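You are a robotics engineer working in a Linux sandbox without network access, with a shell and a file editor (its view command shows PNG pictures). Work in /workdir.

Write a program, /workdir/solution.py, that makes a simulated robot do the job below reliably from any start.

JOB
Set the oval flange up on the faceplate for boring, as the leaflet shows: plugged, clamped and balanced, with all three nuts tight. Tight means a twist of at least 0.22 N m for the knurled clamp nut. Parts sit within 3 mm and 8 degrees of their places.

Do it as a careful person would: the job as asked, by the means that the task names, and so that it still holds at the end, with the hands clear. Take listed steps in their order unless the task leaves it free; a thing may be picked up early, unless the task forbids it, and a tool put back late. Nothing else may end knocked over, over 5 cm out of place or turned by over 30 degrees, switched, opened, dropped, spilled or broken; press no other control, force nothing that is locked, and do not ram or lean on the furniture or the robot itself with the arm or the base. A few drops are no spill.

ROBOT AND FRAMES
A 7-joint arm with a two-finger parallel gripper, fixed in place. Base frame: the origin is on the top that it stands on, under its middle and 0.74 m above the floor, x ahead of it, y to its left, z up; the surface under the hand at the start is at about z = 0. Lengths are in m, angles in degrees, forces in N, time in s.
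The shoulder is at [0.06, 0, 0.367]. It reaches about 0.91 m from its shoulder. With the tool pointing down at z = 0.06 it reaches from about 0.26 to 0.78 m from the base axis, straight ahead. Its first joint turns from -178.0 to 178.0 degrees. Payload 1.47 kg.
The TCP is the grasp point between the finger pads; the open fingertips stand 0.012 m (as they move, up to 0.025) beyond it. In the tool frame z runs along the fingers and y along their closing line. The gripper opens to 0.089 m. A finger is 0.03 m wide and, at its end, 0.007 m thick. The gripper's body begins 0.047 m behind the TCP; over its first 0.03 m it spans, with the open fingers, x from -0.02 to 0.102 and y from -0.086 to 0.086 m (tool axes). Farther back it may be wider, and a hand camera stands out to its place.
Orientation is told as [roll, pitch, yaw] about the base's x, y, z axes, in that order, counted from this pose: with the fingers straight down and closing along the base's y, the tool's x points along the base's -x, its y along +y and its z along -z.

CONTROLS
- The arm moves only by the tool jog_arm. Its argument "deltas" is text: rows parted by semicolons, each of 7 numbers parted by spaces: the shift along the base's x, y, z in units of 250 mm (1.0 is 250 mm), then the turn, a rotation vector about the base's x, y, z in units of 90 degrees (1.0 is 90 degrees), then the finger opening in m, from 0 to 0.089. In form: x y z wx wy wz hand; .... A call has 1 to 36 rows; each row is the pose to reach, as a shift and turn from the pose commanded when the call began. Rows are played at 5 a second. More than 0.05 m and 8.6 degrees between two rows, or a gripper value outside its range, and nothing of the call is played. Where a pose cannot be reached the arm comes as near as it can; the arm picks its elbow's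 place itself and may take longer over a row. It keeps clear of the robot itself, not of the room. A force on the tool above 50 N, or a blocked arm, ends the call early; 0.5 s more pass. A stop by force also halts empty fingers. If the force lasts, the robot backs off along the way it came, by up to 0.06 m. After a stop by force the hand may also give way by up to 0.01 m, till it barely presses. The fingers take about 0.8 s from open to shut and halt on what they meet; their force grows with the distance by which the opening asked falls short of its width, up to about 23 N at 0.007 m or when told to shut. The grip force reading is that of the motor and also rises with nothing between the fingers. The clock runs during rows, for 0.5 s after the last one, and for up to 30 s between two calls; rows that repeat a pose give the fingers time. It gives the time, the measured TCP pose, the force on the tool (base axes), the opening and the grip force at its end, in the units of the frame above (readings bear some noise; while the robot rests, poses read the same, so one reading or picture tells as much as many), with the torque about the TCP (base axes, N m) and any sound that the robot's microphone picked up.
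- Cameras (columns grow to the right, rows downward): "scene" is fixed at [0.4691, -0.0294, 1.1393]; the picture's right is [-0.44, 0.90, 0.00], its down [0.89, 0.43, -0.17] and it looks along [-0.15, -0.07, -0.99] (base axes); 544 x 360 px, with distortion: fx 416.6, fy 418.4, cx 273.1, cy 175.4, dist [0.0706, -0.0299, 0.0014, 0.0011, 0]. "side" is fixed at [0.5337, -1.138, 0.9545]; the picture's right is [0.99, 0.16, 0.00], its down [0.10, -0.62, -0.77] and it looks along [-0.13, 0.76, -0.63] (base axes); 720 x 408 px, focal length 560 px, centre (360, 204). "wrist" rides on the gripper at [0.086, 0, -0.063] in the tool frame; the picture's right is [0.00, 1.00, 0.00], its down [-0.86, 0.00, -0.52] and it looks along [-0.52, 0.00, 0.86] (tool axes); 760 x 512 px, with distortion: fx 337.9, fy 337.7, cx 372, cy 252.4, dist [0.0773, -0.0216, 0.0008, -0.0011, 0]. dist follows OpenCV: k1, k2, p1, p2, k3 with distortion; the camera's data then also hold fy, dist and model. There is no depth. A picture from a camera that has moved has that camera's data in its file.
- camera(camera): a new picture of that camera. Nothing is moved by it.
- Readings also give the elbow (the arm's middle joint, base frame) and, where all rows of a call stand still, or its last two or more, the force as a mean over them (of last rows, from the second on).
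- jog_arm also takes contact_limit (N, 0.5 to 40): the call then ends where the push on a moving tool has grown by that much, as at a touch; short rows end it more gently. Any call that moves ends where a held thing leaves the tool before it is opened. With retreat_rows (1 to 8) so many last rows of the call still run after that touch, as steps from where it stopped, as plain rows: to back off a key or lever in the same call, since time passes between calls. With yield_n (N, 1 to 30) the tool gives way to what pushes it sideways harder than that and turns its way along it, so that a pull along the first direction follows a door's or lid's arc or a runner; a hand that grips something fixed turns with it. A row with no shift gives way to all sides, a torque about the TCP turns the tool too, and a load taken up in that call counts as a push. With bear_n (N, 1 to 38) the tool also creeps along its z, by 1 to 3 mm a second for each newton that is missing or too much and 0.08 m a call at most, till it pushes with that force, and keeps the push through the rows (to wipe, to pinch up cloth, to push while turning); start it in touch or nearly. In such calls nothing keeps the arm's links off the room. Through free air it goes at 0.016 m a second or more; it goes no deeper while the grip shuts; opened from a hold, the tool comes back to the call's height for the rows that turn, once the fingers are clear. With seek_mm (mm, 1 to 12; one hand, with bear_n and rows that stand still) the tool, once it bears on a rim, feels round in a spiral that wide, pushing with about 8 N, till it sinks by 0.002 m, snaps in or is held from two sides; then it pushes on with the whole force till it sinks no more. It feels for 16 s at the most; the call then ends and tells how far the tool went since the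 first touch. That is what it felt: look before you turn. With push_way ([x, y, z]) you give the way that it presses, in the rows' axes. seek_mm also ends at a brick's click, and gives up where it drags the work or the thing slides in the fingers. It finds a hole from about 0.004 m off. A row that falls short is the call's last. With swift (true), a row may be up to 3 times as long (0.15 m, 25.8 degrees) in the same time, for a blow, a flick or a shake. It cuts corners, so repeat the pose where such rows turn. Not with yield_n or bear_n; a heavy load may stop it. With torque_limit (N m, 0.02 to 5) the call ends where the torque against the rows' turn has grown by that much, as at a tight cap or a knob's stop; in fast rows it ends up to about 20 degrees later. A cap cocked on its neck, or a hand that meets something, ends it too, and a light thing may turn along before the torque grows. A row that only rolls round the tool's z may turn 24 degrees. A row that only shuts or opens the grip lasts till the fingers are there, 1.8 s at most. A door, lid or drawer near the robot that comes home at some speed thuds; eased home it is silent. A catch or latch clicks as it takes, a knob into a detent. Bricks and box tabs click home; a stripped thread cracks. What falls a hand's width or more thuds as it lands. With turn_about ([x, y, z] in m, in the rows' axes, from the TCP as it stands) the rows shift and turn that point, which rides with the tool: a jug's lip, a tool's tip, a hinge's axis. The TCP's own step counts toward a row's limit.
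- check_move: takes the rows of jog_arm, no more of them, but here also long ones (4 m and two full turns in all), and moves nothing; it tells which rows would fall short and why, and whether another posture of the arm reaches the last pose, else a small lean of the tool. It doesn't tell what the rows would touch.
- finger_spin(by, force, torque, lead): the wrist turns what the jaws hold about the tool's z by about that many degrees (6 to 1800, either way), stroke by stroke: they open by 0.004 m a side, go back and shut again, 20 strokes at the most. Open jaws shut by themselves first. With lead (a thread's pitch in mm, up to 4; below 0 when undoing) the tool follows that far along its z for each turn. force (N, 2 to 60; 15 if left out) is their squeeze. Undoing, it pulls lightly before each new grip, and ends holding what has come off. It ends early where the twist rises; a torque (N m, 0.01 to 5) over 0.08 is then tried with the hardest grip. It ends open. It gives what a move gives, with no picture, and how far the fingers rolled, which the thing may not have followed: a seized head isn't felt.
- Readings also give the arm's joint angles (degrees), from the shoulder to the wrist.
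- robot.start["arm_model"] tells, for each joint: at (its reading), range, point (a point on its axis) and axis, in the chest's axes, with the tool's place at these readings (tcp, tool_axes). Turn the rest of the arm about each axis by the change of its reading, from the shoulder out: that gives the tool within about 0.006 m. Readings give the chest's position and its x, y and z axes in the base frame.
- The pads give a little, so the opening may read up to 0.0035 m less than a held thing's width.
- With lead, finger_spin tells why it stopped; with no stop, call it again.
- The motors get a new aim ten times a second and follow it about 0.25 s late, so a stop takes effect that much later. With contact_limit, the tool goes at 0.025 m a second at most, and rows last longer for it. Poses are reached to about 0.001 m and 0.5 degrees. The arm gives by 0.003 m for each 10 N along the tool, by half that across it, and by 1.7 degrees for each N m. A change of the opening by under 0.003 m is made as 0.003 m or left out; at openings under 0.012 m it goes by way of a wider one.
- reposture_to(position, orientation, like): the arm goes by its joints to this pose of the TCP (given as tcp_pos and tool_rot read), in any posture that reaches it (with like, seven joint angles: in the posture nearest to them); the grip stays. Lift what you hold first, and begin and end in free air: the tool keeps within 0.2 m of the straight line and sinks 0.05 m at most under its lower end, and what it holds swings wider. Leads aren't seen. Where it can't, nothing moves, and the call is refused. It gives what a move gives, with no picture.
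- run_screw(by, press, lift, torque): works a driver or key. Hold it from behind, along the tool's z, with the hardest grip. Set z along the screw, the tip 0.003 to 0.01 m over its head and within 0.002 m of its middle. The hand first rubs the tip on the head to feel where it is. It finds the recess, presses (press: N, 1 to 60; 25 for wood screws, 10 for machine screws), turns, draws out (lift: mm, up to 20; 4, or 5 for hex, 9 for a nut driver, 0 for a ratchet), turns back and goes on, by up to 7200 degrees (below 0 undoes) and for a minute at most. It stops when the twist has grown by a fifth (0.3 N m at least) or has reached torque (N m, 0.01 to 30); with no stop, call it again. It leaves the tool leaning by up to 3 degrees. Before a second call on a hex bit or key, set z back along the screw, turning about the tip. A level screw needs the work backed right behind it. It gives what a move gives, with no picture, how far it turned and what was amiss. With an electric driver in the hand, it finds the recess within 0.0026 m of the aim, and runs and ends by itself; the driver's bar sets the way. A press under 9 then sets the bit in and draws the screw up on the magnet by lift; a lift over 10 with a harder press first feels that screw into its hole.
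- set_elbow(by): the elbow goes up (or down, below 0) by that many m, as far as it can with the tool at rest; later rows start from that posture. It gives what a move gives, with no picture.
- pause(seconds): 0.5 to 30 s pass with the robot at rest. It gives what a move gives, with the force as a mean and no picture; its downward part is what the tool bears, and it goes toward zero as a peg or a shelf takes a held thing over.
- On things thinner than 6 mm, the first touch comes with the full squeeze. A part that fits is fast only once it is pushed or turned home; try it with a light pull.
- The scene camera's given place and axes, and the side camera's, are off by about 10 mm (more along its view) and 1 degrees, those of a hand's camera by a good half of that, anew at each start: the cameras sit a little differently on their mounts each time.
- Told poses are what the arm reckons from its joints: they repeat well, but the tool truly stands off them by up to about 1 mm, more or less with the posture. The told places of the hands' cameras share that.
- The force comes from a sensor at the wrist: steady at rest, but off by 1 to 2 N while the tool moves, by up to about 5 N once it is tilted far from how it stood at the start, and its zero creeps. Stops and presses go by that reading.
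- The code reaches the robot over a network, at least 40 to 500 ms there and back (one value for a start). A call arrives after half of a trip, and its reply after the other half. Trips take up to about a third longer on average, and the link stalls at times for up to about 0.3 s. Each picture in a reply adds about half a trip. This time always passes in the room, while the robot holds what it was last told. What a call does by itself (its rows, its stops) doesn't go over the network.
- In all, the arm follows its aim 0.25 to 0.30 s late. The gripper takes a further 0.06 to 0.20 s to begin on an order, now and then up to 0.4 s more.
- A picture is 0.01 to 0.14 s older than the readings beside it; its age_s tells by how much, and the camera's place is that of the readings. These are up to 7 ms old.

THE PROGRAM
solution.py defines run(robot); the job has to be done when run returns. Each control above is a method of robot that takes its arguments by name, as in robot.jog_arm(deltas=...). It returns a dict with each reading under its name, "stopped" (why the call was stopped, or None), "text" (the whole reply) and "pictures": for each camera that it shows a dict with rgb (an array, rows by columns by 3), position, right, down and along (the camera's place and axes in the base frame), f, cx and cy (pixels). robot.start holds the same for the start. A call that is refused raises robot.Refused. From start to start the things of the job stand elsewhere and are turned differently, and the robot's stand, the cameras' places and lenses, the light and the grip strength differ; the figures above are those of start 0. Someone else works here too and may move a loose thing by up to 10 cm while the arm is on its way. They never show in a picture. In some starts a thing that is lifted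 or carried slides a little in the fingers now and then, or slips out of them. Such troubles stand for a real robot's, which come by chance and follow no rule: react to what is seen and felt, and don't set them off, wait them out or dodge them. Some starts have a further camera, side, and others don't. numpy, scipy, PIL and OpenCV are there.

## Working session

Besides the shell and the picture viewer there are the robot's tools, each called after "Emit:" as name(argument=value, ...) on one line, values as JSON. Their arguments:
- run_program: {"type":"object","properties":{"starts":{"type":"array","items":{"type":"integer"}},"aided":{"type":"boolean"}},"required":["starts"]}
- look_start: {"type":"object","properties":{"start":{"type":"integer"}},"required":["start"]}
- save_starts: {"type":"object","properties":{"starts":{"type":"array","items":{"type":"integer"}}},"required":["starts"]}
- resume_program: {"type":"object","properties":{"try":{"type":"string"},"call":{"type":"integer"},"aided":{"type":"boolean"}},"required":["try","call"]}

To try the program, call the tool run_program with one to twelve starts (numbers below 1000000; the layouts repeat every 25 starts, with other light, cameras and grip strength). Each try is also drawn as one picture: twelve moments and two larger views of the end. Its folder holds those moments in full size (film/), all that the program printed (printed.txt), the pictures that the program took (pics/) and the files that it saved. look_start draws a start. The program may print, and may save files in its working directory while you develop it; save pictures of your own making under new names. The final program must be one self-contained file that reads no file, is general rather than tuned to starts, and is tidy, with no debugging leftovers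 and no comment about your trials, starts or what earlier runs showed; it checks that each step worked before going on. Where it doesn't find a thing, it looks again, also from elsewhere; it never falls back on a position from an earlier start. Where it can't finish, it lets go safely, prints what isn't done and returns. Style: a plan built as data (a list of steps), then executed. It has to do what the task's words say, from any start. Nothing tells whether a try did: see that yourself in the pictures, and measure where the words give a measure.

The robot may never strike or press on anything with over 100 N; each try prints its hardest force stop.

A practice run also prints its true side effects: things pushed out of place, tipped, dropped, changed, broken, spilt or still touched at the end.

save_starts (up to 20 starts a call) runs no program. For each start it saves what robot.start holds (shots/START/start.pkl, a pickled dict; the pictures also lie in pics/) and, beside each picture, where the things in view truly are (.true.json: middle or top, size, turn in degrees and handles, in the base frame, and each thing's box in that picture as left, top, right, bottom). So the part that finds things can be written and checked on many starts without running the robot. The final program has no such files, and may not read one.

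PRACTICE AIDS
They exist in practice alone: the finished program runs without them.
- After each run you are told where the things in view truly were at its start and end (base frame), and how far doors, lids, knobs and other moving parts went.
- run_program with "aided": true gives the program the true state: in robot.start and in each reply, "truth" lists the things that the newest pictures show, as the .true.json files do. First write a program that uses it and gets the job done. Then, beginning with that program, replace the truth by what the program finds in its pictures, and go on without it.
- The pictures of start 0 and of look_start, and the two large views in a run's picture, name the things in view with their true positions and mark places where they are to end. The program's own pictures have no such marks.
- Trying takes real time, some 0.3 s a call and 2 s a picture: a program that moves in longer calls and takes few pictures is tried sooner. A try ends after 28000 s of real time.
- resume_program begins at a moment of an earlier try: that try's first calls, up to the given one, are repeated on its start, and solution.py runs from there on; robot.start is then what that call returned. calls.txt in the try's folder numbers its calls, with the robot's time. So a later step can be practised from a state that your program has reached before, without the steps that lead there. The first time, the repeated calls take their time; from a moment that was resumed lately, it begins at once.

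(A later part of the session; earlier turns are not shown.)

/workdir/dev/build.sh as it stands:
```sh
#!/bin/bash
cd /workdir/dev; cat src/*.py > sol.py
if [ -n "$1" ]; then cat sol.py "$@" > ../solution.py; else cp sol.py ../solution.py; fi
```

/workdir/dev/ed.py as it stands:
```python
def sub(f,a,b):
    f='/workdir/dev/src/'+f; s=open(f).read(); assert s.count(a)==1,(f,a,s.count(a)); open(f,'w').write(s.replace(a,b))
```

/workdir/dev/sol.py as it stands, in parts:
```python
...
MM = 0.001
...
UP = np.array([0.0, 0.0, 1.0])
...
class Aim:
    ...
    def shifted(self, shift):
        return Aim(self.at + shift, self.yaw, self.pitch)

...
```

```bash
cd /workdir/dev; cat src/f_job.py
```

```text
# Survey poses as (turn from the faceplate about the shoulder, reach, pitch); views of the faceplate as
# (twist, distance, pitch); and places around the faceplate to look at when a part is still missing.
SURVEY = ((75, 0.36, 5), (42, 0.5, 25), (5, 0.54, 25), (-32, 0.54, 25), (-35, 0.36, 0), (22, 0.36, 0))
GAZES = ((180, 0.27, 22), (60, 0.25, 0), (180, 0.2, -8), (300, 0.25, 0))
NOOKS = ((-0.42, 0.26), (-0.24, 0.26), (-0.38, 0.02), (-0.22, -0.16), (-0.08, 0.13), (0.04, -0.19), (0.28, -0.14),
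         (0.16, 0.08), (0.34, 0.22))
HIGH = 0.34
TRIES = 16
TWIST, TIGHT = 0.35, 0.26


class Job:
    """Carries out the steps of the plan."""

    def __init__(self, robot):
        self.robot = robot
        self.arm = Arm(robot)
        self.bench = None
        self.held = self.grasped = None
        self.shunned, self.strokes = [], []
        self.tight = False

    # -------------------------------------------------------- moving and looking

    def sweep(self, goal):
        """Goes round the shoulder to a pose high above the bench."""
        ends = [(azimuth(aim.at), apart(aim.at, SHOULDER), aim.at[2], aim.yaw, aim.pitch) for aim in (self.arm.aim, goal)]
        way = np.linspace(*ends, int(abs(ends[1][0] - ends[0][0]) / 10) + 2)[1:]
        self.arm.follow([overhead(turn, reach, z, yaw, pitch) for turn, reach, z, yaw, pitch in way], 0.0)

    def travel(self, goal, opening=None, beyond=()):
        """Goes to a pose by a clear way, if the arm can follow that and the poses beyond; tells whether it went."""
        for _ in range(2):
            way = self.bench.room().route(self.arm.aim, goal, max(opening or 0, self.arm.width), self.held)
            if way and not self.arm.falls_short(way + list(beyond)):
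                self.go(way, opening)
                return True
            if way is None or not self.arm.contorted:
                break
            self.straighten()
        return False

    def go(self, way, opening=None, **options):
        arrived = self.arm.follow(way, opening, **options)
        self.mind_hold()
        if not arrived:
            raise Trouble('the arm stopped on its way')

    def mind_hold(self):
        if self.held and not self.arm.holds(self.held.shape):
            name, self.held = self.held.shape.name, None
            raise Trouble(f'the {name} has left the fingers', lost=self.arm.aim.at)

    def look(self):
        view = self.arm.look()
        view.screens += self.bench.fixed
        return view

    def look_at(self, place, sides):
        """Views of a place from that many sides."""
        views = []
        for aim in self.bench.room().vantages(place, sides):
            with suppress(Trouble):
                if self.travel(aim, 0.0):
                    views.append(self.look())
        return views

    def back_off(self):
        """Draws the hand out of whatever it is among."""
        aim = self.arm.aim
        if aim.at[2] < 0.17:
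            self.arm.follow([aim.shifted(UP * 0.05) if self.held else aim.backed(0.06)], contact_limit=15)

    def straighten(self):
        """Gives the arm its plain posture, high above the bench."""
        for pitch in (0, 40):
            aim, turn = self.arm.aim, azimuth(self.bench.plate[:3, 3])
            goal = overhead(turn, 0.42, HIGH, turn + 180, pitch)
            self.arm.follow(self.bench.room().route(aim, goal, self.arm.width, self.held) or [aim.backed(0.08)])
            if self.arm.aim.at[2] > HIGH - 0.05 and self.arm.straighten(goal):
                break
        self.mind_hold()

    # -------------------------------------------------------- surveying

    def spot_faceplate(self):
        """The faceplate's rough pose, from the first pictures or else from further ones."""
        best = (0, None)
        for picture in self.robot.start['pictures'].values():
            if best[0] < 0.7:
                best = max(best, spot_faceplate(View(picture)), key=lambda spot: spot[0])
        for turn in (-15, -55, 25):
            if best[0] < 0.7:
                self.sweep(overhead(turn, 0.4, HIGH, turn + 180, 10))
                views = (self.arm.look(), View(self.robot.camera(camera='scene')['pictures']['scene']))
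                best = max(best, *map(spot_faceplate, views), key=lambda spot: spot[0])
        if best[0] < 0.55:
            raise GiveUp('the faceplate is nowhere to be seen')
        return best[1]

    def survey(self):
        """Calibrates the hand camera on the faceplate, and charts the bench."""
        arm = self.arm
        arm.follow([Aim(np.r_[arm.aim.at[:2], max(HIGH, arm.aim.at[2])], arm.aim.yaw)], 0.0)
        arm.straighten(Aim(arm.aim.at, azimuth(arm.aim.at) + 180))
        rough, views, calibration = self.spot_faceplate(), [], None
        for skew in (0, 12, -12):
            way = azimuth(rough[:3, 3]) + skew
            aims = [overhead(way + turn, reach, HIGH, way + turn + 180, pitch) for turn, reach, pitch in SURVEY]
            for aim in aims + [gaze(rough[:3, 3], distance, way + twist, pitch) for twist, distance, pitch in GAZES]:
                self.sweep(aim)
                views.append(arm.look())
            calibration = calibrate(views, rough)
            if calibration:
                break
            self.sweep(aims[-1])
        else:
            raise GiveUp('the marks on the faceplate cannot be made out')
        arm.trim, plate = calibration
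        ring = apply(plate, at_height(circle(0.07), MM))
        for view in views:
            view.T = view.told @ arm.trim
        arm.neutral = np.median(np.vstack([view.sample(view.chroma, view.project(ring))[view.sees(ring)] for view in views]), 0)
        for view in views:
            view.neutral = arm.neutral
        self.bench = Bench(plate, views)
        self.comb(2)

    def comb(self, sides):
        """Looks into all corners of the bench, as long as a part is lacking."""
        for nook in sorted(apply(self.bench.plate, at_height(np.array(NOOKS), -FACE_HEIGHT)), key=azimuth, reverse=True):
            if self.bench.lacking():
                self.search(nook, sides)

    def search(self, place, sides=3):
        views = self.look_at(place * (1, 1, 0), sides)
        if views:
            self.bench.update(Search(views, place, 0.2))

    # -------------------------------------------------------- taking a part

    def choose(self, step):
        """The best grasp of a part for this step; if none suits its seat, one from which it can be put down better."""
        bench, best, limit = self.bench, None, np.inf
        for extra, part, stance in handlings(bench.stock(step.shape)):
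            if limit < extra + 2:
                break
            seat = bench.seat(step) if stance is None else bench.spare_seat(part, stance)
            grasp = plan_grasp(bench.room(part), part, seat, min(limit - extra, 36), self.shunned)
            if grasp:
                best, limit = grasp, grasp.cost + extra - 2
        return best

    def approach(self, step):
        """Brings the open hand over a part for this step, by a way that the arm can follow."""
        for _ in range(12):
            grasp = self.choose(step)
            if grasp is None:
                break
            self.shunned.append(grasp.aim)
            if self.travel(grasp.aim.backed(APPROACH), grasp.opening, [grasp.hover, grasp.aim] + grasp.way_out):
                self.go([grasp.hover])
                return grasp
        self.shunned = []
        part = self.bench.stock(step.shape)[0]
        self.push(part)
        raise Trouble(f'the {step.shape.name} cannot be gripped as it lies', lost=part.middle)

    def push(self, part):
        """Shifts a part that cannot be gripped with the shut fingers, so that it comes to rest in another way."""
        arm = self.arm
        for _ in range(4):
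            stroke = plan_stroke(self.bench.room(part), part, self.strokes)
            if stroke is None:
                return
            start, end = stroke
            self.strokes.append(start)
            if self.travel(start.backed(APPROACH), 0.0, stroke):
                touched = not arm.follow([start.backed(0.03), start], contact_limit=2.5)
                pressed = arm.aim.shifted(-1.5 * MM * UP * touched)
                if np.linalg.norm(arm.aim.at - start.at) < 6 * MM:
                    arm.follow([pressed, pressed.shifted(end.at - start.at)], contact_limit=14)
                return

    def recognise(self, thing):
        """The thing as a close view shows it; None if it is not there.

        If it was missed here before and then found again, the hand's shadow is taken to hide it.
        """
        view = self.look()
        view.screens += [other for other in self.bench.loose if other is not thing]
        if thing.standing and not (thing.shape.two_faced or thing.shape.period):
            seen = either_way_up(thing, view)
        else:
            seen = settle(slide(thing, view, 0.005), [view])
        return seen if seen.score > LIKELY else thing if self.bench.doubts(thing) else None

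    def miss(self, part, message):
        """Notes that the hand has come for a part in vain, and stirs the part if that is not the first time."""
        self.bench.missed.append(part)
        if self.bench.doubts(part) > 1:
            self.back_off()
            self.push(part)
        return Trouble(message, lost=part.middle)

    def fetch(self, step):
        arm, bench, shape = self.arm, self.bench, step.shape
        grasp = self.approach(step)
        part, seen = grasp.thing, self.recognise(grasp.thing)
        bench.loose.remove(part)
        if seen is None:
            self.shunned.pop()
            raise self.miss(part, f'the {shape.name} is not where it was')
        if seen.upright != part.upright or apart(seen.middle, part.middle) > 4 * MM:
            bench.loose.append(seen)
            self.shunned.pop()
            raise Trouble(f'the {shape.name} does not lie as it seemed to')
        axis = 0 if seen.standing or shape.period else 2
        turn = wrap(heading(seen.T[:3, axis]) - heading(part.T[:3, axis])) * bool(shape.period or axis)
        move = pose(seen.middle * (1, 1, 0), turn) @ pose(part.middle * (-1, -1, 0))
        aim, *way = (Aim.of(move @ aim.T, aim.yaw) for aim in [grasp.aim] + grasp.way_out)
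        arm.follow([aim.backed(0.035), aim], contact_limit=5)
        if np.linalg.norm(arm.aim.at - aim.at) < 2.5 * MM:
            arm.grip(0.0)
        if not arm.holds(shape) or arm.opening > 0:
            arm.grip(grasp.opening)
            raise self.miss(seen, f'the fingers missed the {shape.name}')
        self.held = self.grasped = in_hand(Thing(shape, move @ part.T), arm.aim)
        self.shunned, self.strokes = [], []
        self.go(way, step=0.02)

    # -------------------------------------------------------- putting it in place

    def measure_hold(self, view):
        """Sees how the part sits in the fingers: as it was grasped, slid down, tilted, or pushed any way.

        One view tells little of distance and tilt, so a simpler account stands unless another is clearly better.
        """
        aim, thing = self.arm.aim, carried(self.grasped, self.arm.aim)
        level = pose(thing.band_middle, aim.yaw)
        ahead, aside = level[:3, :2].T
        tilted = [Thing(thing.shape, level @ pose(pitch=tilt) @ inverse(level) @ thing.T) for tilt in range(-40, 41, 8)]
        best = refine(thing, [view], (0.7, 0.8, 1.5, 0.3, 1, 1.5), level)
        accounts = (([thing], UP, 0.006, 0.2, 1, 0.02, 0), ([thing], UP, 0.014, 0.2, 1, 0.1, 0),
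                    (tilted, UP, 0.006, 0.3, 3, 0.13, 0.7), (tilted, ahead, 0.006, 1, 3, 0.13, 0.7))
        for guesses, axis, reach, shift, tilt, doubt, least in accounts:
            guesses = best_first(slide(guess, view, reach, np.array([axis, aside * MM / reach])) for guess in guesses)
            fits = [refine(guess, [view], (shift, 0.8, 1.5, 0.3, tilt, 1.5), level) for guess in guesses[:3]]
            other = max(fits, key=score_of)
            best = other if other.score > max(best.score + doubt, least) else best
        if best.score > 0.35:
            self.held = in_hand(best, aim)

    def line_up(self, seat):
        """Brings the held part over the seat.

        Gives the tool's pose with the part seated and how far above that it lets go; None if the hold does not suit.
        """
        arm, room, shunned, looks = self.arm, self.bench.room(), [], 0
        for _ in range(8):
            _, aim, drop = placing(room, seat, self.held, arm.aim.yaw, shunned)
            if aim is None:
                break
            if not self.travel(aim.shifted(seat.hover), beyond=[aim, aim.backed(0.06)]):
                shunned.append(aim)
                continue
            view, looks = self.look(), looks + 1
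            if looks < 4:
                self.measure_hold(view)
            better = min(seat.poses(self.held), key=aim.turn_from, default=None)
            if better and better.turn_from(aim) < 3 and np.linalg.norm(better.at - aim.at) < 3 * MM:
                view.screens.append(carried(self.held, arm.aim))
                plate, count = locate_faceplate(view, self.bench.plate)
                shift = apply(plate @ inverse(self.bench.plate), seat.thing.middle) - seat.thing.middle
                trusted = count > 70 and np.linalg.norm(shift) < 2.5 * MM and not seat.on_bench
                return better.shifted(shift * (1, 1, 0) * trusted), drop
        return None

    def lower(self, aim, drop, force):
        """Lowers the held part until it is down or pushes with that force; tells how far above its seat it is."""
        arm = self.arm
        above = aim.shifted(UP * (arm.aim.at[2] - aim.at[2]))
        arm.follow([above, aim.shifted(UP * (drop or -2 * MM))], contact_limit=force)
        self.mind_hold()
        return arm.aim.at[2] - aim.at[2]

    def feel_in(self, aim):
        """Feels for the hole with a light push, and eases off; tells how far above its seat the part is."""
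        arm = self.arm
        arm.jog([arm.aim] * 4, bear_n=5, seek_mm=3, push_way=[0, 0, -1])
        arm.jog([arm.aim] * 4, yield_n=2)
        self.mind_hold()
        return arm.aim.at[2] - aim.at[2]

    def let_go(self):
        shape, self.held = self.held.shape, None
        self.arm.grip(shape.width + RELEASE)
        self.arm.follow([self.arm.aim.backed(0.06)], contact_limit=15)

    def put_down(self):
        """Puts the held part on a free spot of the bench, upright if the hold allows, and sees how it rests."""
        for stance in (UPRIGHT, LYING, TOPPLING, UPTURNED):
            seat = self.bench.spare_seat(carried(self.held, self.arm.aim), stance)
            spot, lined_up = seat.thing.middle * (1, 1, 0), self.line_up(seat)
            if lined_up:
                break
        else:
            lined_up = Aim(spot, azimuth(spot) + 180), 0
            if not self.travel(lined_up[0].shifted(UP * 0.1)):
                raise Trouble('the part cannot be put down')
        self.lower(*lined_up, 4)
        self.let_go()
        self.search(spot)

    def screw_down(self):
        """Turns the nut down its stud; tells whether the twist rose enough."""
        for _ in range(6):
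            self.arm.spin(by=1800, lead=1.5, torque=TWIST)
            why = self.arm.reading['stopped'] or ''
            slipped_at = re.search(r'at about ([\d.]+) N m', why)
            if 'rose to the torque' in why or slipped_at and float(slipped_at[1]) > TIGHT:
                return True
            if 'nothing' in why:
                break
        return False

    def is_over(self, seat):
        """Whether the held part is still seen level and in line with its seat."""
        self.measure_hold(self.look())
        thing = carried(self.held, self.arm.aim)
        return thing.standing and apart(thing.middle, seat.thing.middle) < 3.5 * MM

    def fit(self, step):
        """Puts the held part on its seat; tells whether it has been let go there."""
        seat = self.bench.seat(step)
        lined_up = self.line_up(seat)
        if lined_up is None:
            self.put_down()
            return False
        aim, drop = lined_up
        entered = seat.slides - 0.5 * MM if step.shape is NUT else max(seat.slides - 5 * MM, 3 * MM)
        left = self.lower(aim, drop, 6)
        if left > (entered if step.shape is NUT else drop + 2 * MM):
            left = self.lower(aim, drop, 14)
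        if left > entered and seat.slides:
            left = self.feel_in(aim)
        if left > entered or left > drop + 2 * MM and not self.is_over(seat):
            raise Trouble(f'the {step.shape.name} does not go in')
        self.tight = step.shape is NUT and self.screw_down()
        self.let_go()
        return True

    def check(self, step):
        """Enters the step as done if its part is seen on the seat, and a nut came tight; else looks for the part."""
        thing = self.bench.seat(step).thing

        def sits(seen, least):
            off = np.linalg.norm(seen.landmarks - thing.landmarks, axis=1).max()
            return seen.score > least and off < 2.5 * MM and (step.shape is not NUT or self.tight)

        views = [self.look()]
        seen = inspect(thing, views)
        if not sits(seen, SURE):
            views = self.look_at(thing.middle, 3) or views
            seen = inspect(thing, views)
        if sits(seen, LIKELY):
            self.bench.fitted[step] = thing
        elif seen.score > SURE:
            self.bench.keep([other for other in self.bench.loose if not other.ousts(seen)] + [seen])
        else:
            self.bench.update(Search(views, thing.middle, 0.2))
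        return step in self.bench.fitted

    # -------------------------------------------------------- steps

    def recover(self, step, trouble):
        """Gets clear after a trouble, and looks for the part if it is lost."""
        self.back_off()
        self.mind_hold()
        if trouble.lost is None:
            self.straighten()
        elif apart(trouble.lost, self.bench.seat(step).thing.middle) < 0.04:
            self.check(step)
        else:
            self.search(trouble.lost)
        for turn in range(0, 360, 90):
            if trouble.lost is not None and step.shape in self.bench.lacking(SURE):
                self.search(trouble.lost + 0.16 * towards(azimuth(trouble.lost) + turn), 2)

    def find(self, shape):
        """Makes sure that a loose part of that kind is known, after a closer look at those that are in doubt."""
        for thing in self.bench.loose[:]:
            if thing.shape is shape and thing.score < SURE and thing in self.bench.loose:
                self.search(thing.middle)
        for sides in (2, 3, 0):
            if any(thing.shape is shape for thing in self.bench.loose):
                return
            self.comb(sides)
        raise GiveUp(f'a {shape.name} is nowhere to be seen')

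    def do(self, step):
        """Fetches the step's part, fits it and checks it, and tries again where that fails."""
        trouble, self.tight = None, False
        for _ in range(TRIES):
            try:
                if trouble:
                    self.recover(step, trouble)
                    trouble = None
                if self.held is None and step not in self.bench.fitted:
                    self.find(step.shape)
                    self.fetch(step)
                if self.held and self.fit(step) and not self.check(step):
                    raise Trouble(f'the {step.shape.name} does not sit right', lost=self.bench.seat(step).thing.middle)
            except Trouble as new:
                print(f'{step.what}: {new}')
                trouble = new
            if step in self.bench.fitted:
                return
        raise GiveUp(f'the {step.what} cannot be fitted')

    def finish(self):
        """Puts down whatever is in the hand, and takes the hand clear."""
        if self.held:
            with suppress(Trouble):
                self.back_off()
                self.put_down()
        if self.held:
            self.arm.follow([self.arm.aim.shifted(-UP * self.arm.aim.at[2])], contact_limit=4)
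            self.let_go()
        aim = self.arm.aim
        self.arm.follow([Aim(np.r_[aim.at[:2], max(aim.at[2], 0.25)], aim.yaw, aim.pitch)])


def run(robot):
    job = Job(robot)
    try:
        job.survey()
        for step in PLAN:
            job.do(step)
    except (GiveUp, robot.Refused) as reason:
        print(f'Stopped: {reason}')
    job.finish()
    undone = [step.what for step in PLAN if not job.bench or step not in job.bench.fitted]
    print('Not done: ' + ', '.join(undone) if undone else 'The flange is set up, and all three nuts are tight.')
```

```bash
cd /workdir/dev; python - <<'E'
from ed import sub
sub('f_job.py', "pressed = arm.aim.shifted(-1.5 * MM * UP * touched)", "pressed = arm.aim.shifted(-1.2 * MM * UP * touched)")
sub('f_job.py', "pressed.shifted(end.at - start.at)], contact_limit=14)", "pressed.shifted(end.at - start.at)], contact_limit=16)")
E
./build.sh; cat t13.py | head -40; (time python t13.py 25 26 27 28 29 30 > o1.txt 2>&1) 2>&1 | grep real & (time python t13.py 31 32 33 34 35 36 > o2.txt 2>&1) 2>&1 | grep real; wait; cat o1.txt o2.txt | cut -c1-220
```

```text
from tr import *
import time,sys
for i in map(int,sys.argv[1:]):
    V=views(i); t0=time.time(); B=Bench(CAL[i][1],V); T=truth(i); C=B.loose
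    print(i,'t',round(time.time()-t0),[(f.shape.name[:4],round(f.score,2)) for f in B.furniture[5:] if f.score],len(C),len(B.bare),' | '.join(s.name.split()[-1][:4]+' '+' '.join('%d%s'%(100*c.score,'' if s is NUT or any(x is s and np.linalg.norm(t['centre']-c.middle)<.005 for x,t in T) else '?') for c in C if c.shape is s) for s in PARTS),
    'missed',[(s.name,t['centre'],[(c.middle.round(3),c.T[2,2].round(2)) for c in C if c.shape is s and apart(t['centre'],c.middle)<.05]) for s,t in T if not any(c.shape is s and apart(t['centre'],c.middle)<.004 for c in C)])
    pickle.dump((B.plate,[(t.shape.name,t.T) for t in B.furniture],[(t.shape.name,t.T,t.score) for t in B.loose],B.bare),open(f'bench{i%25}.pkl','wb'))
import resource; print('rss',resource.getrusage(0).ru_maxrss//1000)
real	1m44.294s
real	1m52.938s
25 t 20 [('tall', 0.82), ('low ', 0.78), ('wash', 0.7)] 19 794 bush 79 74 | butt 81 78 | flan 80 | plug 75 74 | post 69 68 | clam 90 90 | weig 96 | weig 94 | wash 86 85 84 | nut 91 90 90 missed []
26 t 15 [('low ', 0.88), ('tall', 0.84), ('wash', 0.8)] 19 761 bush 89 79 | butt 86 82 | flan 85 | plug 78 78 | post 78 75 | clam 91 91 | weig 96 | weig 95 | wash 87 87 83 | nut 93 89 88 missed []
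27 t 15 [('tall', 0.86), ('wash', 0.73), ('low ', 0.63)] 19 740 bush 85 76 | butt 84 79 | flan 82 | plug 83 82 | post 69 68 | clam 93 91 | weig 97 | weig 96 | wash 87 87 83 | nut 93 90 88 missed []
28 t 18 [('low ', 0.91), ('wash', 0.89), ('tall', 0.85)] 19 768 bush 85 85 | butt 84 80 | flan 83 | plug 78 75 | post 71 71 | clam 93 92 | weig 97 | weig 96 | wash 88 86 86 | nut 91 91 88 missed []
29 t 17 [('tall', 0.7), ('low ', 0.7), ('wash', 0.62)] 19 754 bush 71 70 | butt 78 69 | flan 77 | plug 77 75 | post 64 64 | clam 90 81 | weig 94 | weig 92 | wash 82 82 80 | nut 87 83 82 missed []
30 t 17 [('wash', 0.85), ('tall', 0.81)] 19 915 bush 85 78 | butt 85 67 | flan 85 | plug 85 81 | post 74 72 | clam 93 93 | weig 97 | weig 96 | wash 87 83 83 | nut 91 90 81 missed []
rss 472
31 t 19 [('tall', 0.84), ('low ', 0.8), ('wash', 0.73)] 19 801 bush 85 81 | butt 82 80 | flan 83 | plug 80 80 | post 78 75 | clam 89 84 | weig 96 | weig 96 | wash 87 86 86 | nut 93 92 92 missed []
32 t 28 [('low ', 0.9), ('tall', 0.88), ('wash', 0.78)] 19 868 bush 87 87 | butt 88 86 | flan 84 | plug 79 76 | post 72 70 | clam 93 92 | weig 96 | weig 96 | wash 86 85 84 | nut 94 93 88 missed []
33 t 16 [('tall', 0.84), ('wash', 0.84), ('low ', 0.78)] 19 881 bush 88 84 | butt 84 82 | flan 84 | plug 84 82 | post 79 75 | clam 94 91 | weig 97 | weig 96 | wash 89 88 87 | nut 93 92 82 missed []
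34 t 15 [('low ', 0.9), ('tall', 0.82), ('wash', 0.77)] 19 777 bush 88 84 | butt 83 74 | flan 81 | plug 76 74 | post 79 73 | clam 93 92 | weig 97 | weig 96 | wash 88 87 83 | nut 93 90 90 missed []
35 t 18 [('tall', 0.87), ('low ', 0.82), ('wash', 0.78)] 19 833 bush 80 78 | butt 87 83 | flan 81 | plug 82 81 | post 80 76 | clam 93 91 | weig 96 | weig 96 | wash 85 85 82 | nut 92 90 90 missed []
36 t 14 [('tall', 0.82), ('wash', 0.8), ('low ', 0.75)] 19 839 bush 87 77 | butt 83 82 | flan 77 | plug 82 80 | post 72 69 | clam 91 91 | weig 96 | weig 96 | wash 86 86 84 | nut 93 92 90 missed []
rss 479
```

```bash
cd /workdir/dev; ./build.sh dbg.py wrap.py; cp sol.py sol_021.py; python -c "import ast;ast.parse(open('/workdir/solution.py').read())"
```

```text
(no output)
```

Emit:
run_program(starts=[19,20,21,22,23,24,41])

```text
start 19: the program ran to its end; ended at 1122 s after 316 calls; force stops 0; side effects: none; picture: runs/021_start19/film.png
truly, at the start (base frame, m): oval flange middle [0.244, 0.32, 0.014], turned -145.0 degrees; locating bush middle [0.353, 0.257, 0.011], turned 143.0 degrees; rest button middle [0.152, -0.026, 0.011], turned 74.0 degrees; red locating plug middle [0.074, 0.41, 0.021], turned 141.0 degrees; heel post middle [0.308, 0.427, 0.031], turned -134.0 degrees; blue strap clamp middle [0.296, 0.456, 0.005], turned -138.0 degrees; locating bush middle [0.237, 0.506, 0.011], turned 59.0 degrees; rest button middle [0.268, 0.192, 0.011], turned -21.0 degrees; red locating plug middle [0.409, 0.194, 0.021], turned 53.0 degrees; heel post middle [0.315, 0.231, 0.021], turned 64.0 degrees; blue strap clamp middle [0.195, 0.396, 0.005], turned -95.0 degrees; large balance weight middle [0.259, -0.132, 0.007], turned 160.0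 degrees; small balance weight middle [0.512, 0.072, 0.007], turned -45.0 degrees; thick clamp washer middle [0.426, -0.154, 0.023], turned -14.0 degrees; thick clamp washer middle [0.473, -0.165, 0.023], turned -14.0 degrees; thick clamp washer middle [0.519, -0.177, 0.023], turned -14.0 degrees
truly, at the end (base frame, m): oval flange middle [0.364, 0.026, 0.07], turned 135.0 degrees; locating bush middle [0.336, 0.054, 0.045], turned 148.0 degrees; rest button middle [0.352, 0.013, 0.045], turned 131.0 degrees; red locating plug middle [0.393, -0.003, 0.067], turned 21.0 degrees; heel post middle [0.312, -0.027, 0.055], turned -132.0 degrees; blue strap clamp middle [0.328, -0.01, 0.073], turned 134.0 degrees; locating bush middle [0.393, -0.003, 0.045], turned 50.0 degrees; rest button middle [0.377, 0.037, 0.045], turned -22.0 degrees; red locating plug middle [0.336, 0.054, 0.067], turned -7.0 degrees; heel post middle [0.416, 0.078, 0.055], turned 69.0 degrees; blue strap clamp middle [0.401, 0.061, 0.073], turned -45.0 degrees; large balance weight middle [0.284, 0.104, 0.053], turned -155.0 degrees; small balance weight middle [0.285, 0.104, 0.067], turned -39.0 degrees; thick clamp washer middle [0.285, 0.104, 0.076], turned -9.0 degrees; thick clamp washer middle [0.396, 0.056, 0.081], turned 51.0 degrees; thick clamp washer middle [0.333, -0.006, 0.081], turned 49.0 degrees
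The flange is set up, and all three nuts are tight.

start 20: the program ran to its end; ended at 1494 s after 324 calls; force stops 0; side effects: none; picture: runs/021_start20/film.png
truly, at the start (base frame, m): oval flange middle [0.433, 0.056, 0.014], turned -32.0 degrees; locating bush middle [0.232, 0.244, 0.011], turned 140.0 degrees; rest button middle [0.358, -0.081, 0.011], turned 57.0 degrees; red locating plug middle [0.542, -0.027, 0.021], turned -50.0 degrees; heel post middle [0.313, -0.221, 0.021], turned -37.0 degrees; blue strap clamp middle [0.358, 0.242, 0.005], turned -9.0 degrees; locating bush middle [0.324, 0.174, 0.011], turned -15.0 degrees; rest button middle [0.289, -0.181, 0.011], turned 118.0 degrees; red locating plug middle [0.404, 0.171, 0.021], turned 15.0 degrees; heel post middle [0.476, -0.282, 0.021], turned 25.0 degrees; blue strap clamp middle [0.257, 0.235, 0.005], turned -43.0 degrees; large balance weight middle [0.795, -0.281, 0.007], turned 91.0 degrees; small balance weight middle [0.606, -0.482, 0.007], turned -139.0 degrees; thick clamp washer middle [0.579, -0.269, 0.023], turned -62.0 degrees; thick clamp washer middle [0.602, -0.311, 0.023], turned -62.0 degrees; thick clamp washer middle [0.625, -0.353, 0.023], turned -62.0 degrees
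truly, at the end (base frame, m): oval flange middle [0.506, -0.186, 0.07], turned -45.0 degrees; locating bush middle [0.534, -0.215, 0.045], turned 135.0 degrees; rest button middle [0.494, -0.199, 0.045], turned 98.0 degrees; red locating plug middle [0.477, -0.158, 0.067], turned -81.0 degrees; heel post middle [0.453, -0.239, 0.055], turned 32.0 degrees; blue strap clamp middle [0.542, -0.151, 0.073], turned -47.0 degrees; locating bush middle [0.477, -0.159, 0.045], turned -15.0 degrees; rest button middle [0.518, -0.175, 0.045], turned -171.0 degrees; red locating plug middle [0.534, -0.215, 0.067], turned -46.0 degrees; heel post middle [0.558, -0.135, 0.055], turned 129.0 degrees; blue strap clamp middle [0.47, -0.223, 0.073], turned 135.0 degrees; large balance weight middle [0.427, -0.108, 0.053], turned 6.0 degrees; small balance weight middle [0.426, -0.108, 0.067], turned -145.0 degrees; thick clamp washer middle [0.474, -0.218, 0.081], turned 11.0 degrees; thick clamp washer middle [0.537, -0.156, 0.081], turned 9.0 degrees; thick clamp washer middle [0.426, -0.108, 0.076], turned -65.0 degrees
The flange is set up, and all three nuts are tight.

start 21: the program ran to its end; ended at 1490 s after 414 calls; force stops 0; side effects: none; picture: runs/021_start21/film.png
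truly, at the start (base frame, m): oval flange middle [0.43, 0.088, 0.014], turned -40.0 degrees; locating bush middle [0.406, 0.196, 0.011], turned -99.0 degrees; rest button middle [0.508, -0.013, 0.011], turned -144.0 degrees; red locating plug middle [0.426, 0.295, 0.021], turned -122.0 degrees; heel post middle [0.304, 0.181, 0.021], turned -112.0 degrees; blue strap clamp middle [0.337, 0.189, 0.005], turned 141.0 degrees; locating bush middle [0.375, -0.034, 0.011], turned 111.0 degrees; rest button middle [0.359, -0.115, 0.011], turned 7.0 degrees; red locating plug middle [0.337, 0.12, 0.009], turned -42.0 degrees; heel post middle [0.327, -0.03, 0.01], turned -30.0 degrees; blue strap clamp middle [0.209, 0.217, 0.005], turned -108.0 degrees; large balance weight middle [0.612, -0.117, 0.007], turned -162.0 degrees; small balance weight middle [0.397, -0.427, 0.007], turned -114.0 degrees; thick clamp washer middle [0.662, -0.274, 0.023], turned -51.0 degrees; thick clamp washer middle [0.693, -0.311, 0.023], turned -51.0 degrees; thick clamp washer middle [0.723, -0.348, 0.023], turned -51.0 degrees
truly, at the end (base frame, m): oval flange middle [0.506, -0.188, 0.07], turned -46.0 degrees; locating bush middle [0.534, -0.215, 0.045], turned -99.0 degrees; rest button middle [0.518, -0.175, 0.045], turned -37.0 degrees; red locating plug middle [0.478, -0.159, 0.067], turned 167.0 degrees; heel post middle [0.558, -0.135, 0.055], turned -122.0 degrees; blue strap clamp middle [0.542, -0.151, 0.073], turned -45.0 degrees; locating bush middle [0.478, -0.159, 0.045], turned 106.0 degrees; red locating plug middle [0.534, -0.216, 0.067], turned -41.0 degrees; heel post middle [0.453, -0.239, 0.055], turned 132.0 degrees; blue strap clamp middle [0.47, -0.223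, 0.073], turned 135.0 degrees; large balance weight middle [0.427, -0.109, 0.053], turned -162.0 degrees; small balance weight middle [0.427, -0.108, 0.067], turned -110.0 degrees; thick clamp washer middle [0.474, -0.218, 0.081], turned 13.0 degrees; thick clamp washer middle [0.537, -0.156, 0.081], turned 22.0 degrees; thick clamp washer middle [0.427, -0.108, 0.076], turned -57.0 degrees; knurled clamp nut middle [0.475, -0.218, 0.092], turned -57.0 degrees
second rest button: the rest button is not where it was
flange: the oval flange has left the fingers
flange: the oval flange does not sit right
The flange is set up, and all three nuts are tight.

start 22: the program ran to its end; ended at 1184 s after 364 calls; force stops 1, the hardest at 50 N; side effects: none; picture: runs/021_start22/film.png
truly, at the start (base frame, m): oval flange middle [0.328, 0.153, 0.014], turned 149.0 degrees; locating bush middle [0.229, 0.225, 0.011], turned -151.0 degrees; rest button middle [0.408, 0.299, 0.011], turned 113.0 degrees; red locating plug middle [0.21, 0.371, 0.021], turned 96.0 degrees; heel post middle [0.274, 0.257, 0.021], turned 62.0 degrees; blue strap clamp middle [0.445, 0.034, 0.005], turned 48.0 degrees; locating bush middle [0.119, 0.329, 0.011], turned 129.0 degrees; rest button middle [0.377, 0.03, 0.011], turned -153.0 degrees; red locating plug middle [0.224, -0.213, 0.021], turned 90.0 degrees; heel post middle [0.171, 0.233, 0.021], turned -35.0 degrees; blue strap clamp middle [0.311, 0.398, 0.005], turned 146.0 degrees; large balance weight middle [0.551, -0.367, 0.007], turned 106.0 degrees; small balance weight middle [0.573, -0.057, 0.007], turned 141.0 degrees; thick clamp washer middle [0.594, -0.218, 0.023], turned -44.0 degrees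; thick clamp washer middle [0.629, -0.251, 0.023], turned -44.0 degrees; thick clamp washer middle [0.663, -0.284, 0.023], turned -44.0 degrees
truly, at the end (base frame, m): oval flange middle [0.435, -0.117, 0.07], turned 134.0 degrees; locating bush middle [0.407, -0.088, 0.045], turned -156.0 degrees; rest button middle [0.447, -0.104, 0.045], turned 44.0 degrees; red locating plug middle [0.407, -0.088, 0.067], turned -4.0 degrees; heel post middle [0.488, -0.064, 0.055], turned 57.0 degrees; blue strap clamp middle [0.399, -0.152, 0.073], turned 134.0 degrees; red locating plug middle [0.463, -0.145, 0.067], turned 95.0 degrees; blue strap clamp middle [0.471, -0.081, 0.073], turned -46.0 degrees; large balance weight middle [0.356, -0.037, 0.053], turned 101.0 degrees; small balance weight middle [0.355, -0.037, 0.067], turned 135.0 degrees; thick clamp washer middle [0.404, -0.148, 0.081], turned 18.0 degrees; thick clamp washer middle [0.466, -0.086, 0.08], turned 19.0 degrees; thick clamp washer middle [0.355, -0.037, 0.076], turned -45.0 degrees; knurled clamp nut middle [0.356, -0.037, 0.088], turned 90.0 degrees; knurled clamp nut middle [0.466, -0.085, 0.092], turned -116.0 degrees; knurled clamp nut middle [0.404, -0.148, 0.092], turned 152.0 degrees
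second strap: the strap clamp cannot be gripped as it lies
second strap: the strap clamp cannot be gripped as it lies
weight nut: the clamp nut has left the fingers
The flange is set up, and all three nuts are tight.

start 23: the program ran to its end; ended at 1071 s after 304 calls; force stops 0; side effects: none; picture: runs/021_start23/film.png
truly, at the start (base frame, m): oval flange middle [0.351, 0.208, 0.014], turned -23.0 degrees; locating bush middle [0.155, 0.431, 0.011], turned 50.0 degrees; rest button middle [0.281, -0.038, 0.011], turned 42.0 degrees; red locating plug middle [0.191, 0.364, 0.021], turned -26.0 degrees; heel post middle [0.344, 0.35, 0.021], turned 97.0 degrees; blue strap clamp middle [0.282, 0.406, 0.005], turned -34.0 degrees; locating bush middle [0.205, -0.061, 0.011], turned 39.0 degrees; rest button middle [0.446, 0.153, 0.011], turned 157.0 degrees; red locating plug middle [0.307, 0.057, 0.021], turned 21.0 degrees; heel post middle [0.244, -0.097, 0.021], turned -107.0 degrees; blue strap clamp middle [0.115, 0.321, 0.005], turned 58.0 degrees; large balance weight middle [0.638, -0.105, 0.007], turned -81.0 degrees; small balance weight middle [0.74, -0.192, 0.007], turned -150.0 degrees; thick clamp washer middle [0.536, -0.124, 0.023], turned -41.0 degrees; thick clamp washer middle [0.572, -0.155, 0.023], turned -41.0 degrees; thick clamp washer middle [0.608, -0.187, 0.023], turned -41.0 degrees
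truly, at the end (base frame, m): oval flange middle [0.435, -0.046, 0.07], turned -45.0 degrees; rest button middle [0.423, -0.058, 0.045], turned 79.0 degrees; red locating plug middle [0.406, -0.017, 0.067], turned -126.0 degrees; heel post middle [0.488, 0.006, 0.055], turned 92.0 degrees; blue strap clamp middle [0.472, -0.009, 0.073], turned -45.0 degrees; locating bush middle [0.463, -0.074, 0.045], turned 45.0 degrees; rest button middle [0.447, -0.034, 0.045], turned 168.0 degrees; red locating plug middle [0.463, -0.074, 0.067], turned 16.0 degrees; heel post middle [0.382, -0.098, 0.055], turned -32.0 degrees; blue strap clamp middle [0.399, -0.082, 0.073], turned 135.0 degrees; large balance weight middle [0.356, 0.034, 0.053], turned -86.0 degrees; small balance weight middle [0.356, 0.033, 0.067], turned 155.0 degrees; thick clamp washer middle [0.404, -0.077, 0.081], turned 14.0 degrees; thick clamp washer middle [0.466, -0.015, 0.081], turned 24.0 degrees; thick clamp washer middle [0.355, 0.033, 0.076], turned -37.0 degrees; knurled clamp nut middle [0.356, 0.033, 0.088], turned -35.0 degrees
The flange is set up, and all three nuts are tight.

start 24: the program ran to its end; ended at 1096 s after 469 calls; force stops 8, the hardest at 50 N; side effects: none; picture: runs/021_start24/film.png
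truly, at the start (base frame, m): oval flange middle [0.335, 0.124, 0.014], turned -61.0 degrees; locating bush middle [0.233, -0.1, 0.011], turned 170.0 degrees; rest button middle [0.219, -0.176, 0.011], turned -8.0 degrees; red locating plug middle [0.378, 0.399, 0.021], turned -25.0 degrees; heel post middle [0.316, 0.26, 0.021], turned -110.0 degrees; blue strap clamp middle [0.195, 0.281, 0.005], turned 126.0 degrees; locating bush middle [0.285, 0.064, 0.011], turned -60.0 degrees; rest button middle [0.41, 0.309, 0.011], turned 40.0 degrees; red locating plug middle [0.199, 0.384, 0.021], turned 118.0 degrees; heel post middle [0.237, 0.19, 0.01], turned 135.0 degrees; blue strap clamp middle [0.059, 0.304, 0.005], turned 126.0 degrees; large balance weight middle [0.543, -0.074, 0.007], turned 71.0 degrees; small balance weight middle [0.552, -0.407, 0.007], turned 28.0 degrees; thick clamp washer middle [0.48, -0.223, 0.023], turned -43.0 degrees; thick clamp washer middle [0.515, -0.256, 0.023], turned -43.0 degrees; thick clamp washer middle [0.55, -0.289, 0.023], turned -43.0 degrees
truly, at the end (base frame, m): oval flange middle [0.4, -0.081, 0.07], turned -45.0 degrees; locating bush middle [0.428, -0.109, 0.045], turned 165.0 degrees; rest button middle [0.387, -0.093, 0.045], turned 72.0 degrees; red locating plug middle [0.428, -0.109, 0.067], turned -155.0 degrees; heel post middle [0.452, -0.029, 0.055], turned -116.0 degrees; blue strap clamp middle [0.436, -0.045, 0.073], turned -46.0 degrees; locating bush middle [0.371, -0.053, 0.045], turned -61.0 degrees; rest button middle [0.412, -0.069, 0.045], turned 30.0 degrees; red locating plug middle [0.372, -0.053, 0.067], turned 17.0 degrees; heel post middle [0.347, -0.133, 0.055], turned 115.0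 degrees; blue strap clamp middle [0.364, -0.117, 0.073], turned 135.0 degrees; large balance weight middle [0.32, -0.002, 0.053], turned 66.0 degrees; small balance weight middle [0.32, -0.002, 0.067], turned 22.0 degrees; thick clamp washer middle [0.368, -0.113, 0.081], turned 32.0 degrees; thick clamp washer middle [0.32, -0.001, 0.077], turned -43.0 degrees; thick clamp washer middle [0.431, -0.05, 0.08], turned 29.0 degrees
first clamp nut: the clamp nut does not sit right
first clamp nut: the clamp nut has left the fingers
first clamp nut: the arm stopped on its way
first clamp nut: the clamp nut has left the fingers
first clamp nut: the clamp nut has left the fingers
first clamp nut: the clamp nut has left the fingers
first clamp nut: the arm stopped on its way
first clamp nut: the clamp nut has left the fingers
first clamp nut: the arm stopped on its way
first clamp nut: the clamp nut has left the fingers
first clamp nut: the arm stopped on its way
first clamp nut: the clamp nut has left the fingers
first clamp nut: the clamp nut has left the fingers
first clamp nut: the clamp nut has left the fingers
first clamp nut: the arm stopped on its way
first clamp nut: the clamp nut has left the fingers
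Stopped: the first clamp nut cannot be fitted
Not done: first clamp nut, second clamp nut, weight nut

start 41: the program ran to its end; ended at 1159 s after 340 calls; force stops 0; side effects: none; picture: runs/021_start41/film.png
truly, at the start (base frame, m): oval flange middle [0.388, -0.141, 0.014], turned -138.0 degrees; locating bush middle [0.367, -0.241, 0.011], turned -22.0 degrees; rest button middle [0.097, -0.329, 0.011], turned 138.0 degrees; red locating plug middle [0.359, -0.301, 0.021], turned 14.0 degrees; heel post middle [0.222, -0.243, 0.021], turned 86.0 degrees; blue strap clamp middle [0.312, 0.027, 0.005], turned -21.0 degrees; locating bush middle [0.189, -0.292, 0.011], turned 64.0 degrees; rest button middle [0.239, 0.012, 0.011], turned 50.0 degrees; red locating plug middle [0.503, -0.137, 0.021], turned 19.0 degrees; heel post middle [0.402, -0.385, 0.021], turned -73.0 degrees; blue strap clamp middle [0.387, -0.005, 0.005], turned 154.0 degrees; large balance weight middle [0.046, -0.602, 0.007], turned 156.0 degrees; small balance weight middle [0.366, -0.568, 0.007], turned -75.0 degrees; thick clamp washer middle [0.169, -0.62, 0.023], turned -94.0 degrees; thick clamp washer middle [0.166, -0.668, 0.023], turned -94.0 degrees; thick clamp washer middle [0.162, -0.715, 0.023], turned -94.0 degrees
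truly, at the end (base frame, m): oval flange middle [0.275, -0.44, 0.07], turned -90.0 degrees; locating bush middle [0.275, -0.48, 0.045], turned -27.0 degrees; rest button middle [0.292, -0.44, 0.045], turned 52.0 degrees; red locating plug middle [0.275, -0.4, 0.067], turned 39.0 degrees; heel post middle [0.201, -0.44, 0.055], turned 131.0 degrees; blue strap clamp middle [0.224, -0.44, 0.073], turned 90.0 degrees; locating bush middle [0.275, -0.4, 0.045], turned 61.0 degrees; rest button middle [0.258, -0.44, 0.045], turned 41.0 degrees; red locating plug middle [0.275, -0.48, 0.067], turned -37.0 degrees; heel post middle [0.349, -0.44, 0.055], turned -82.0 degrees; blue strap clamp middle [0.327, -0.44, 0.073], turned -90.0 degrees; large balance weight middle [0.274, -0.328, 0.053], turned 156.0 degrees; small balance weight middle [0.275, -0.328, 0.067], turned -75.0 degrees; thick clamp washer middle [0.32, -0.44, 0.081], turned -14.0 degrees; thick clamp washer middle [0.231, -0.44, 0.081], turned -15.0 degrees; thick clamp washer middle [0.275, -0.328, 0.076], turned -90.0 degrees
The flange is set up, and all three nuts are tight.
```

```bash
cd /workdir/dev; cat lg.sh ev.sh; grep -n "first clamp nut" ../runs/021_start24/log.txt | head -5 | cut -c1-200; wc -l ../runs/021_start24/log.txt
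```

```text
#!/bin/bash
# lg.sh run from to : compact log lines
sed -n "$2,$3p" /workdir/runs/$1/log.txt | sed -E "s/ \| stops so far: [^|]*//; s/stops so far: [^|]*//; s/mean force: [^|]*//; s/ Tz-?0\.0[0-9]//; s/\{'contact_limit': ([0-9]+)\}/cl\1/; s/check_move every row.*/chk ok/I; s/(\| )?joints allow[^]]*]//; s/the force on the tool changed by as much as was asked.*/touch/; s/  +/ /g" | cut -c1-${4:-230}
#!/bin/bash
# ev.sh run from to : events only
grep -n '^[>!F]' /workdir/runs/$1/log.txt | awk -F: -v a=$2 -v b=$3 '$1>=a && $1<=b' | grep -v '> search\|> recover\|> do \|> comb' | sed -E 's/(> update).*( [a-z]{3}[0-9]+\*).*/\1\2/; s/(> update).* lacking/\1 lacking/; s/ = None  ?/ /; s/-0\.0\b/0/g; s/\b0\.0\b/0/g; s/ s0\.00//; s/  +/ /g' | cut -c1-${4:-200}
401:> choose first clamp nut = Grasp(2.0 nut([412.7 -238.2 9.4] z[0.0, 0.0, 1.0] y-0 s0.92) Aim([412.7 -238.2 29.6] y150 tw184 p0.0) o42)  
410:> fetch first clamp nut = None nut([-0.0 0.0 20.2] z[0.0, -0.0, -1.0] y-30 s0.00) 
442:> check first clamp nut = False  
456:> check first clamp nut = False  
457:> recover first clamp nut the clamp nut does not sit right = None  
705 ../runs/021_start24/log.txt
```

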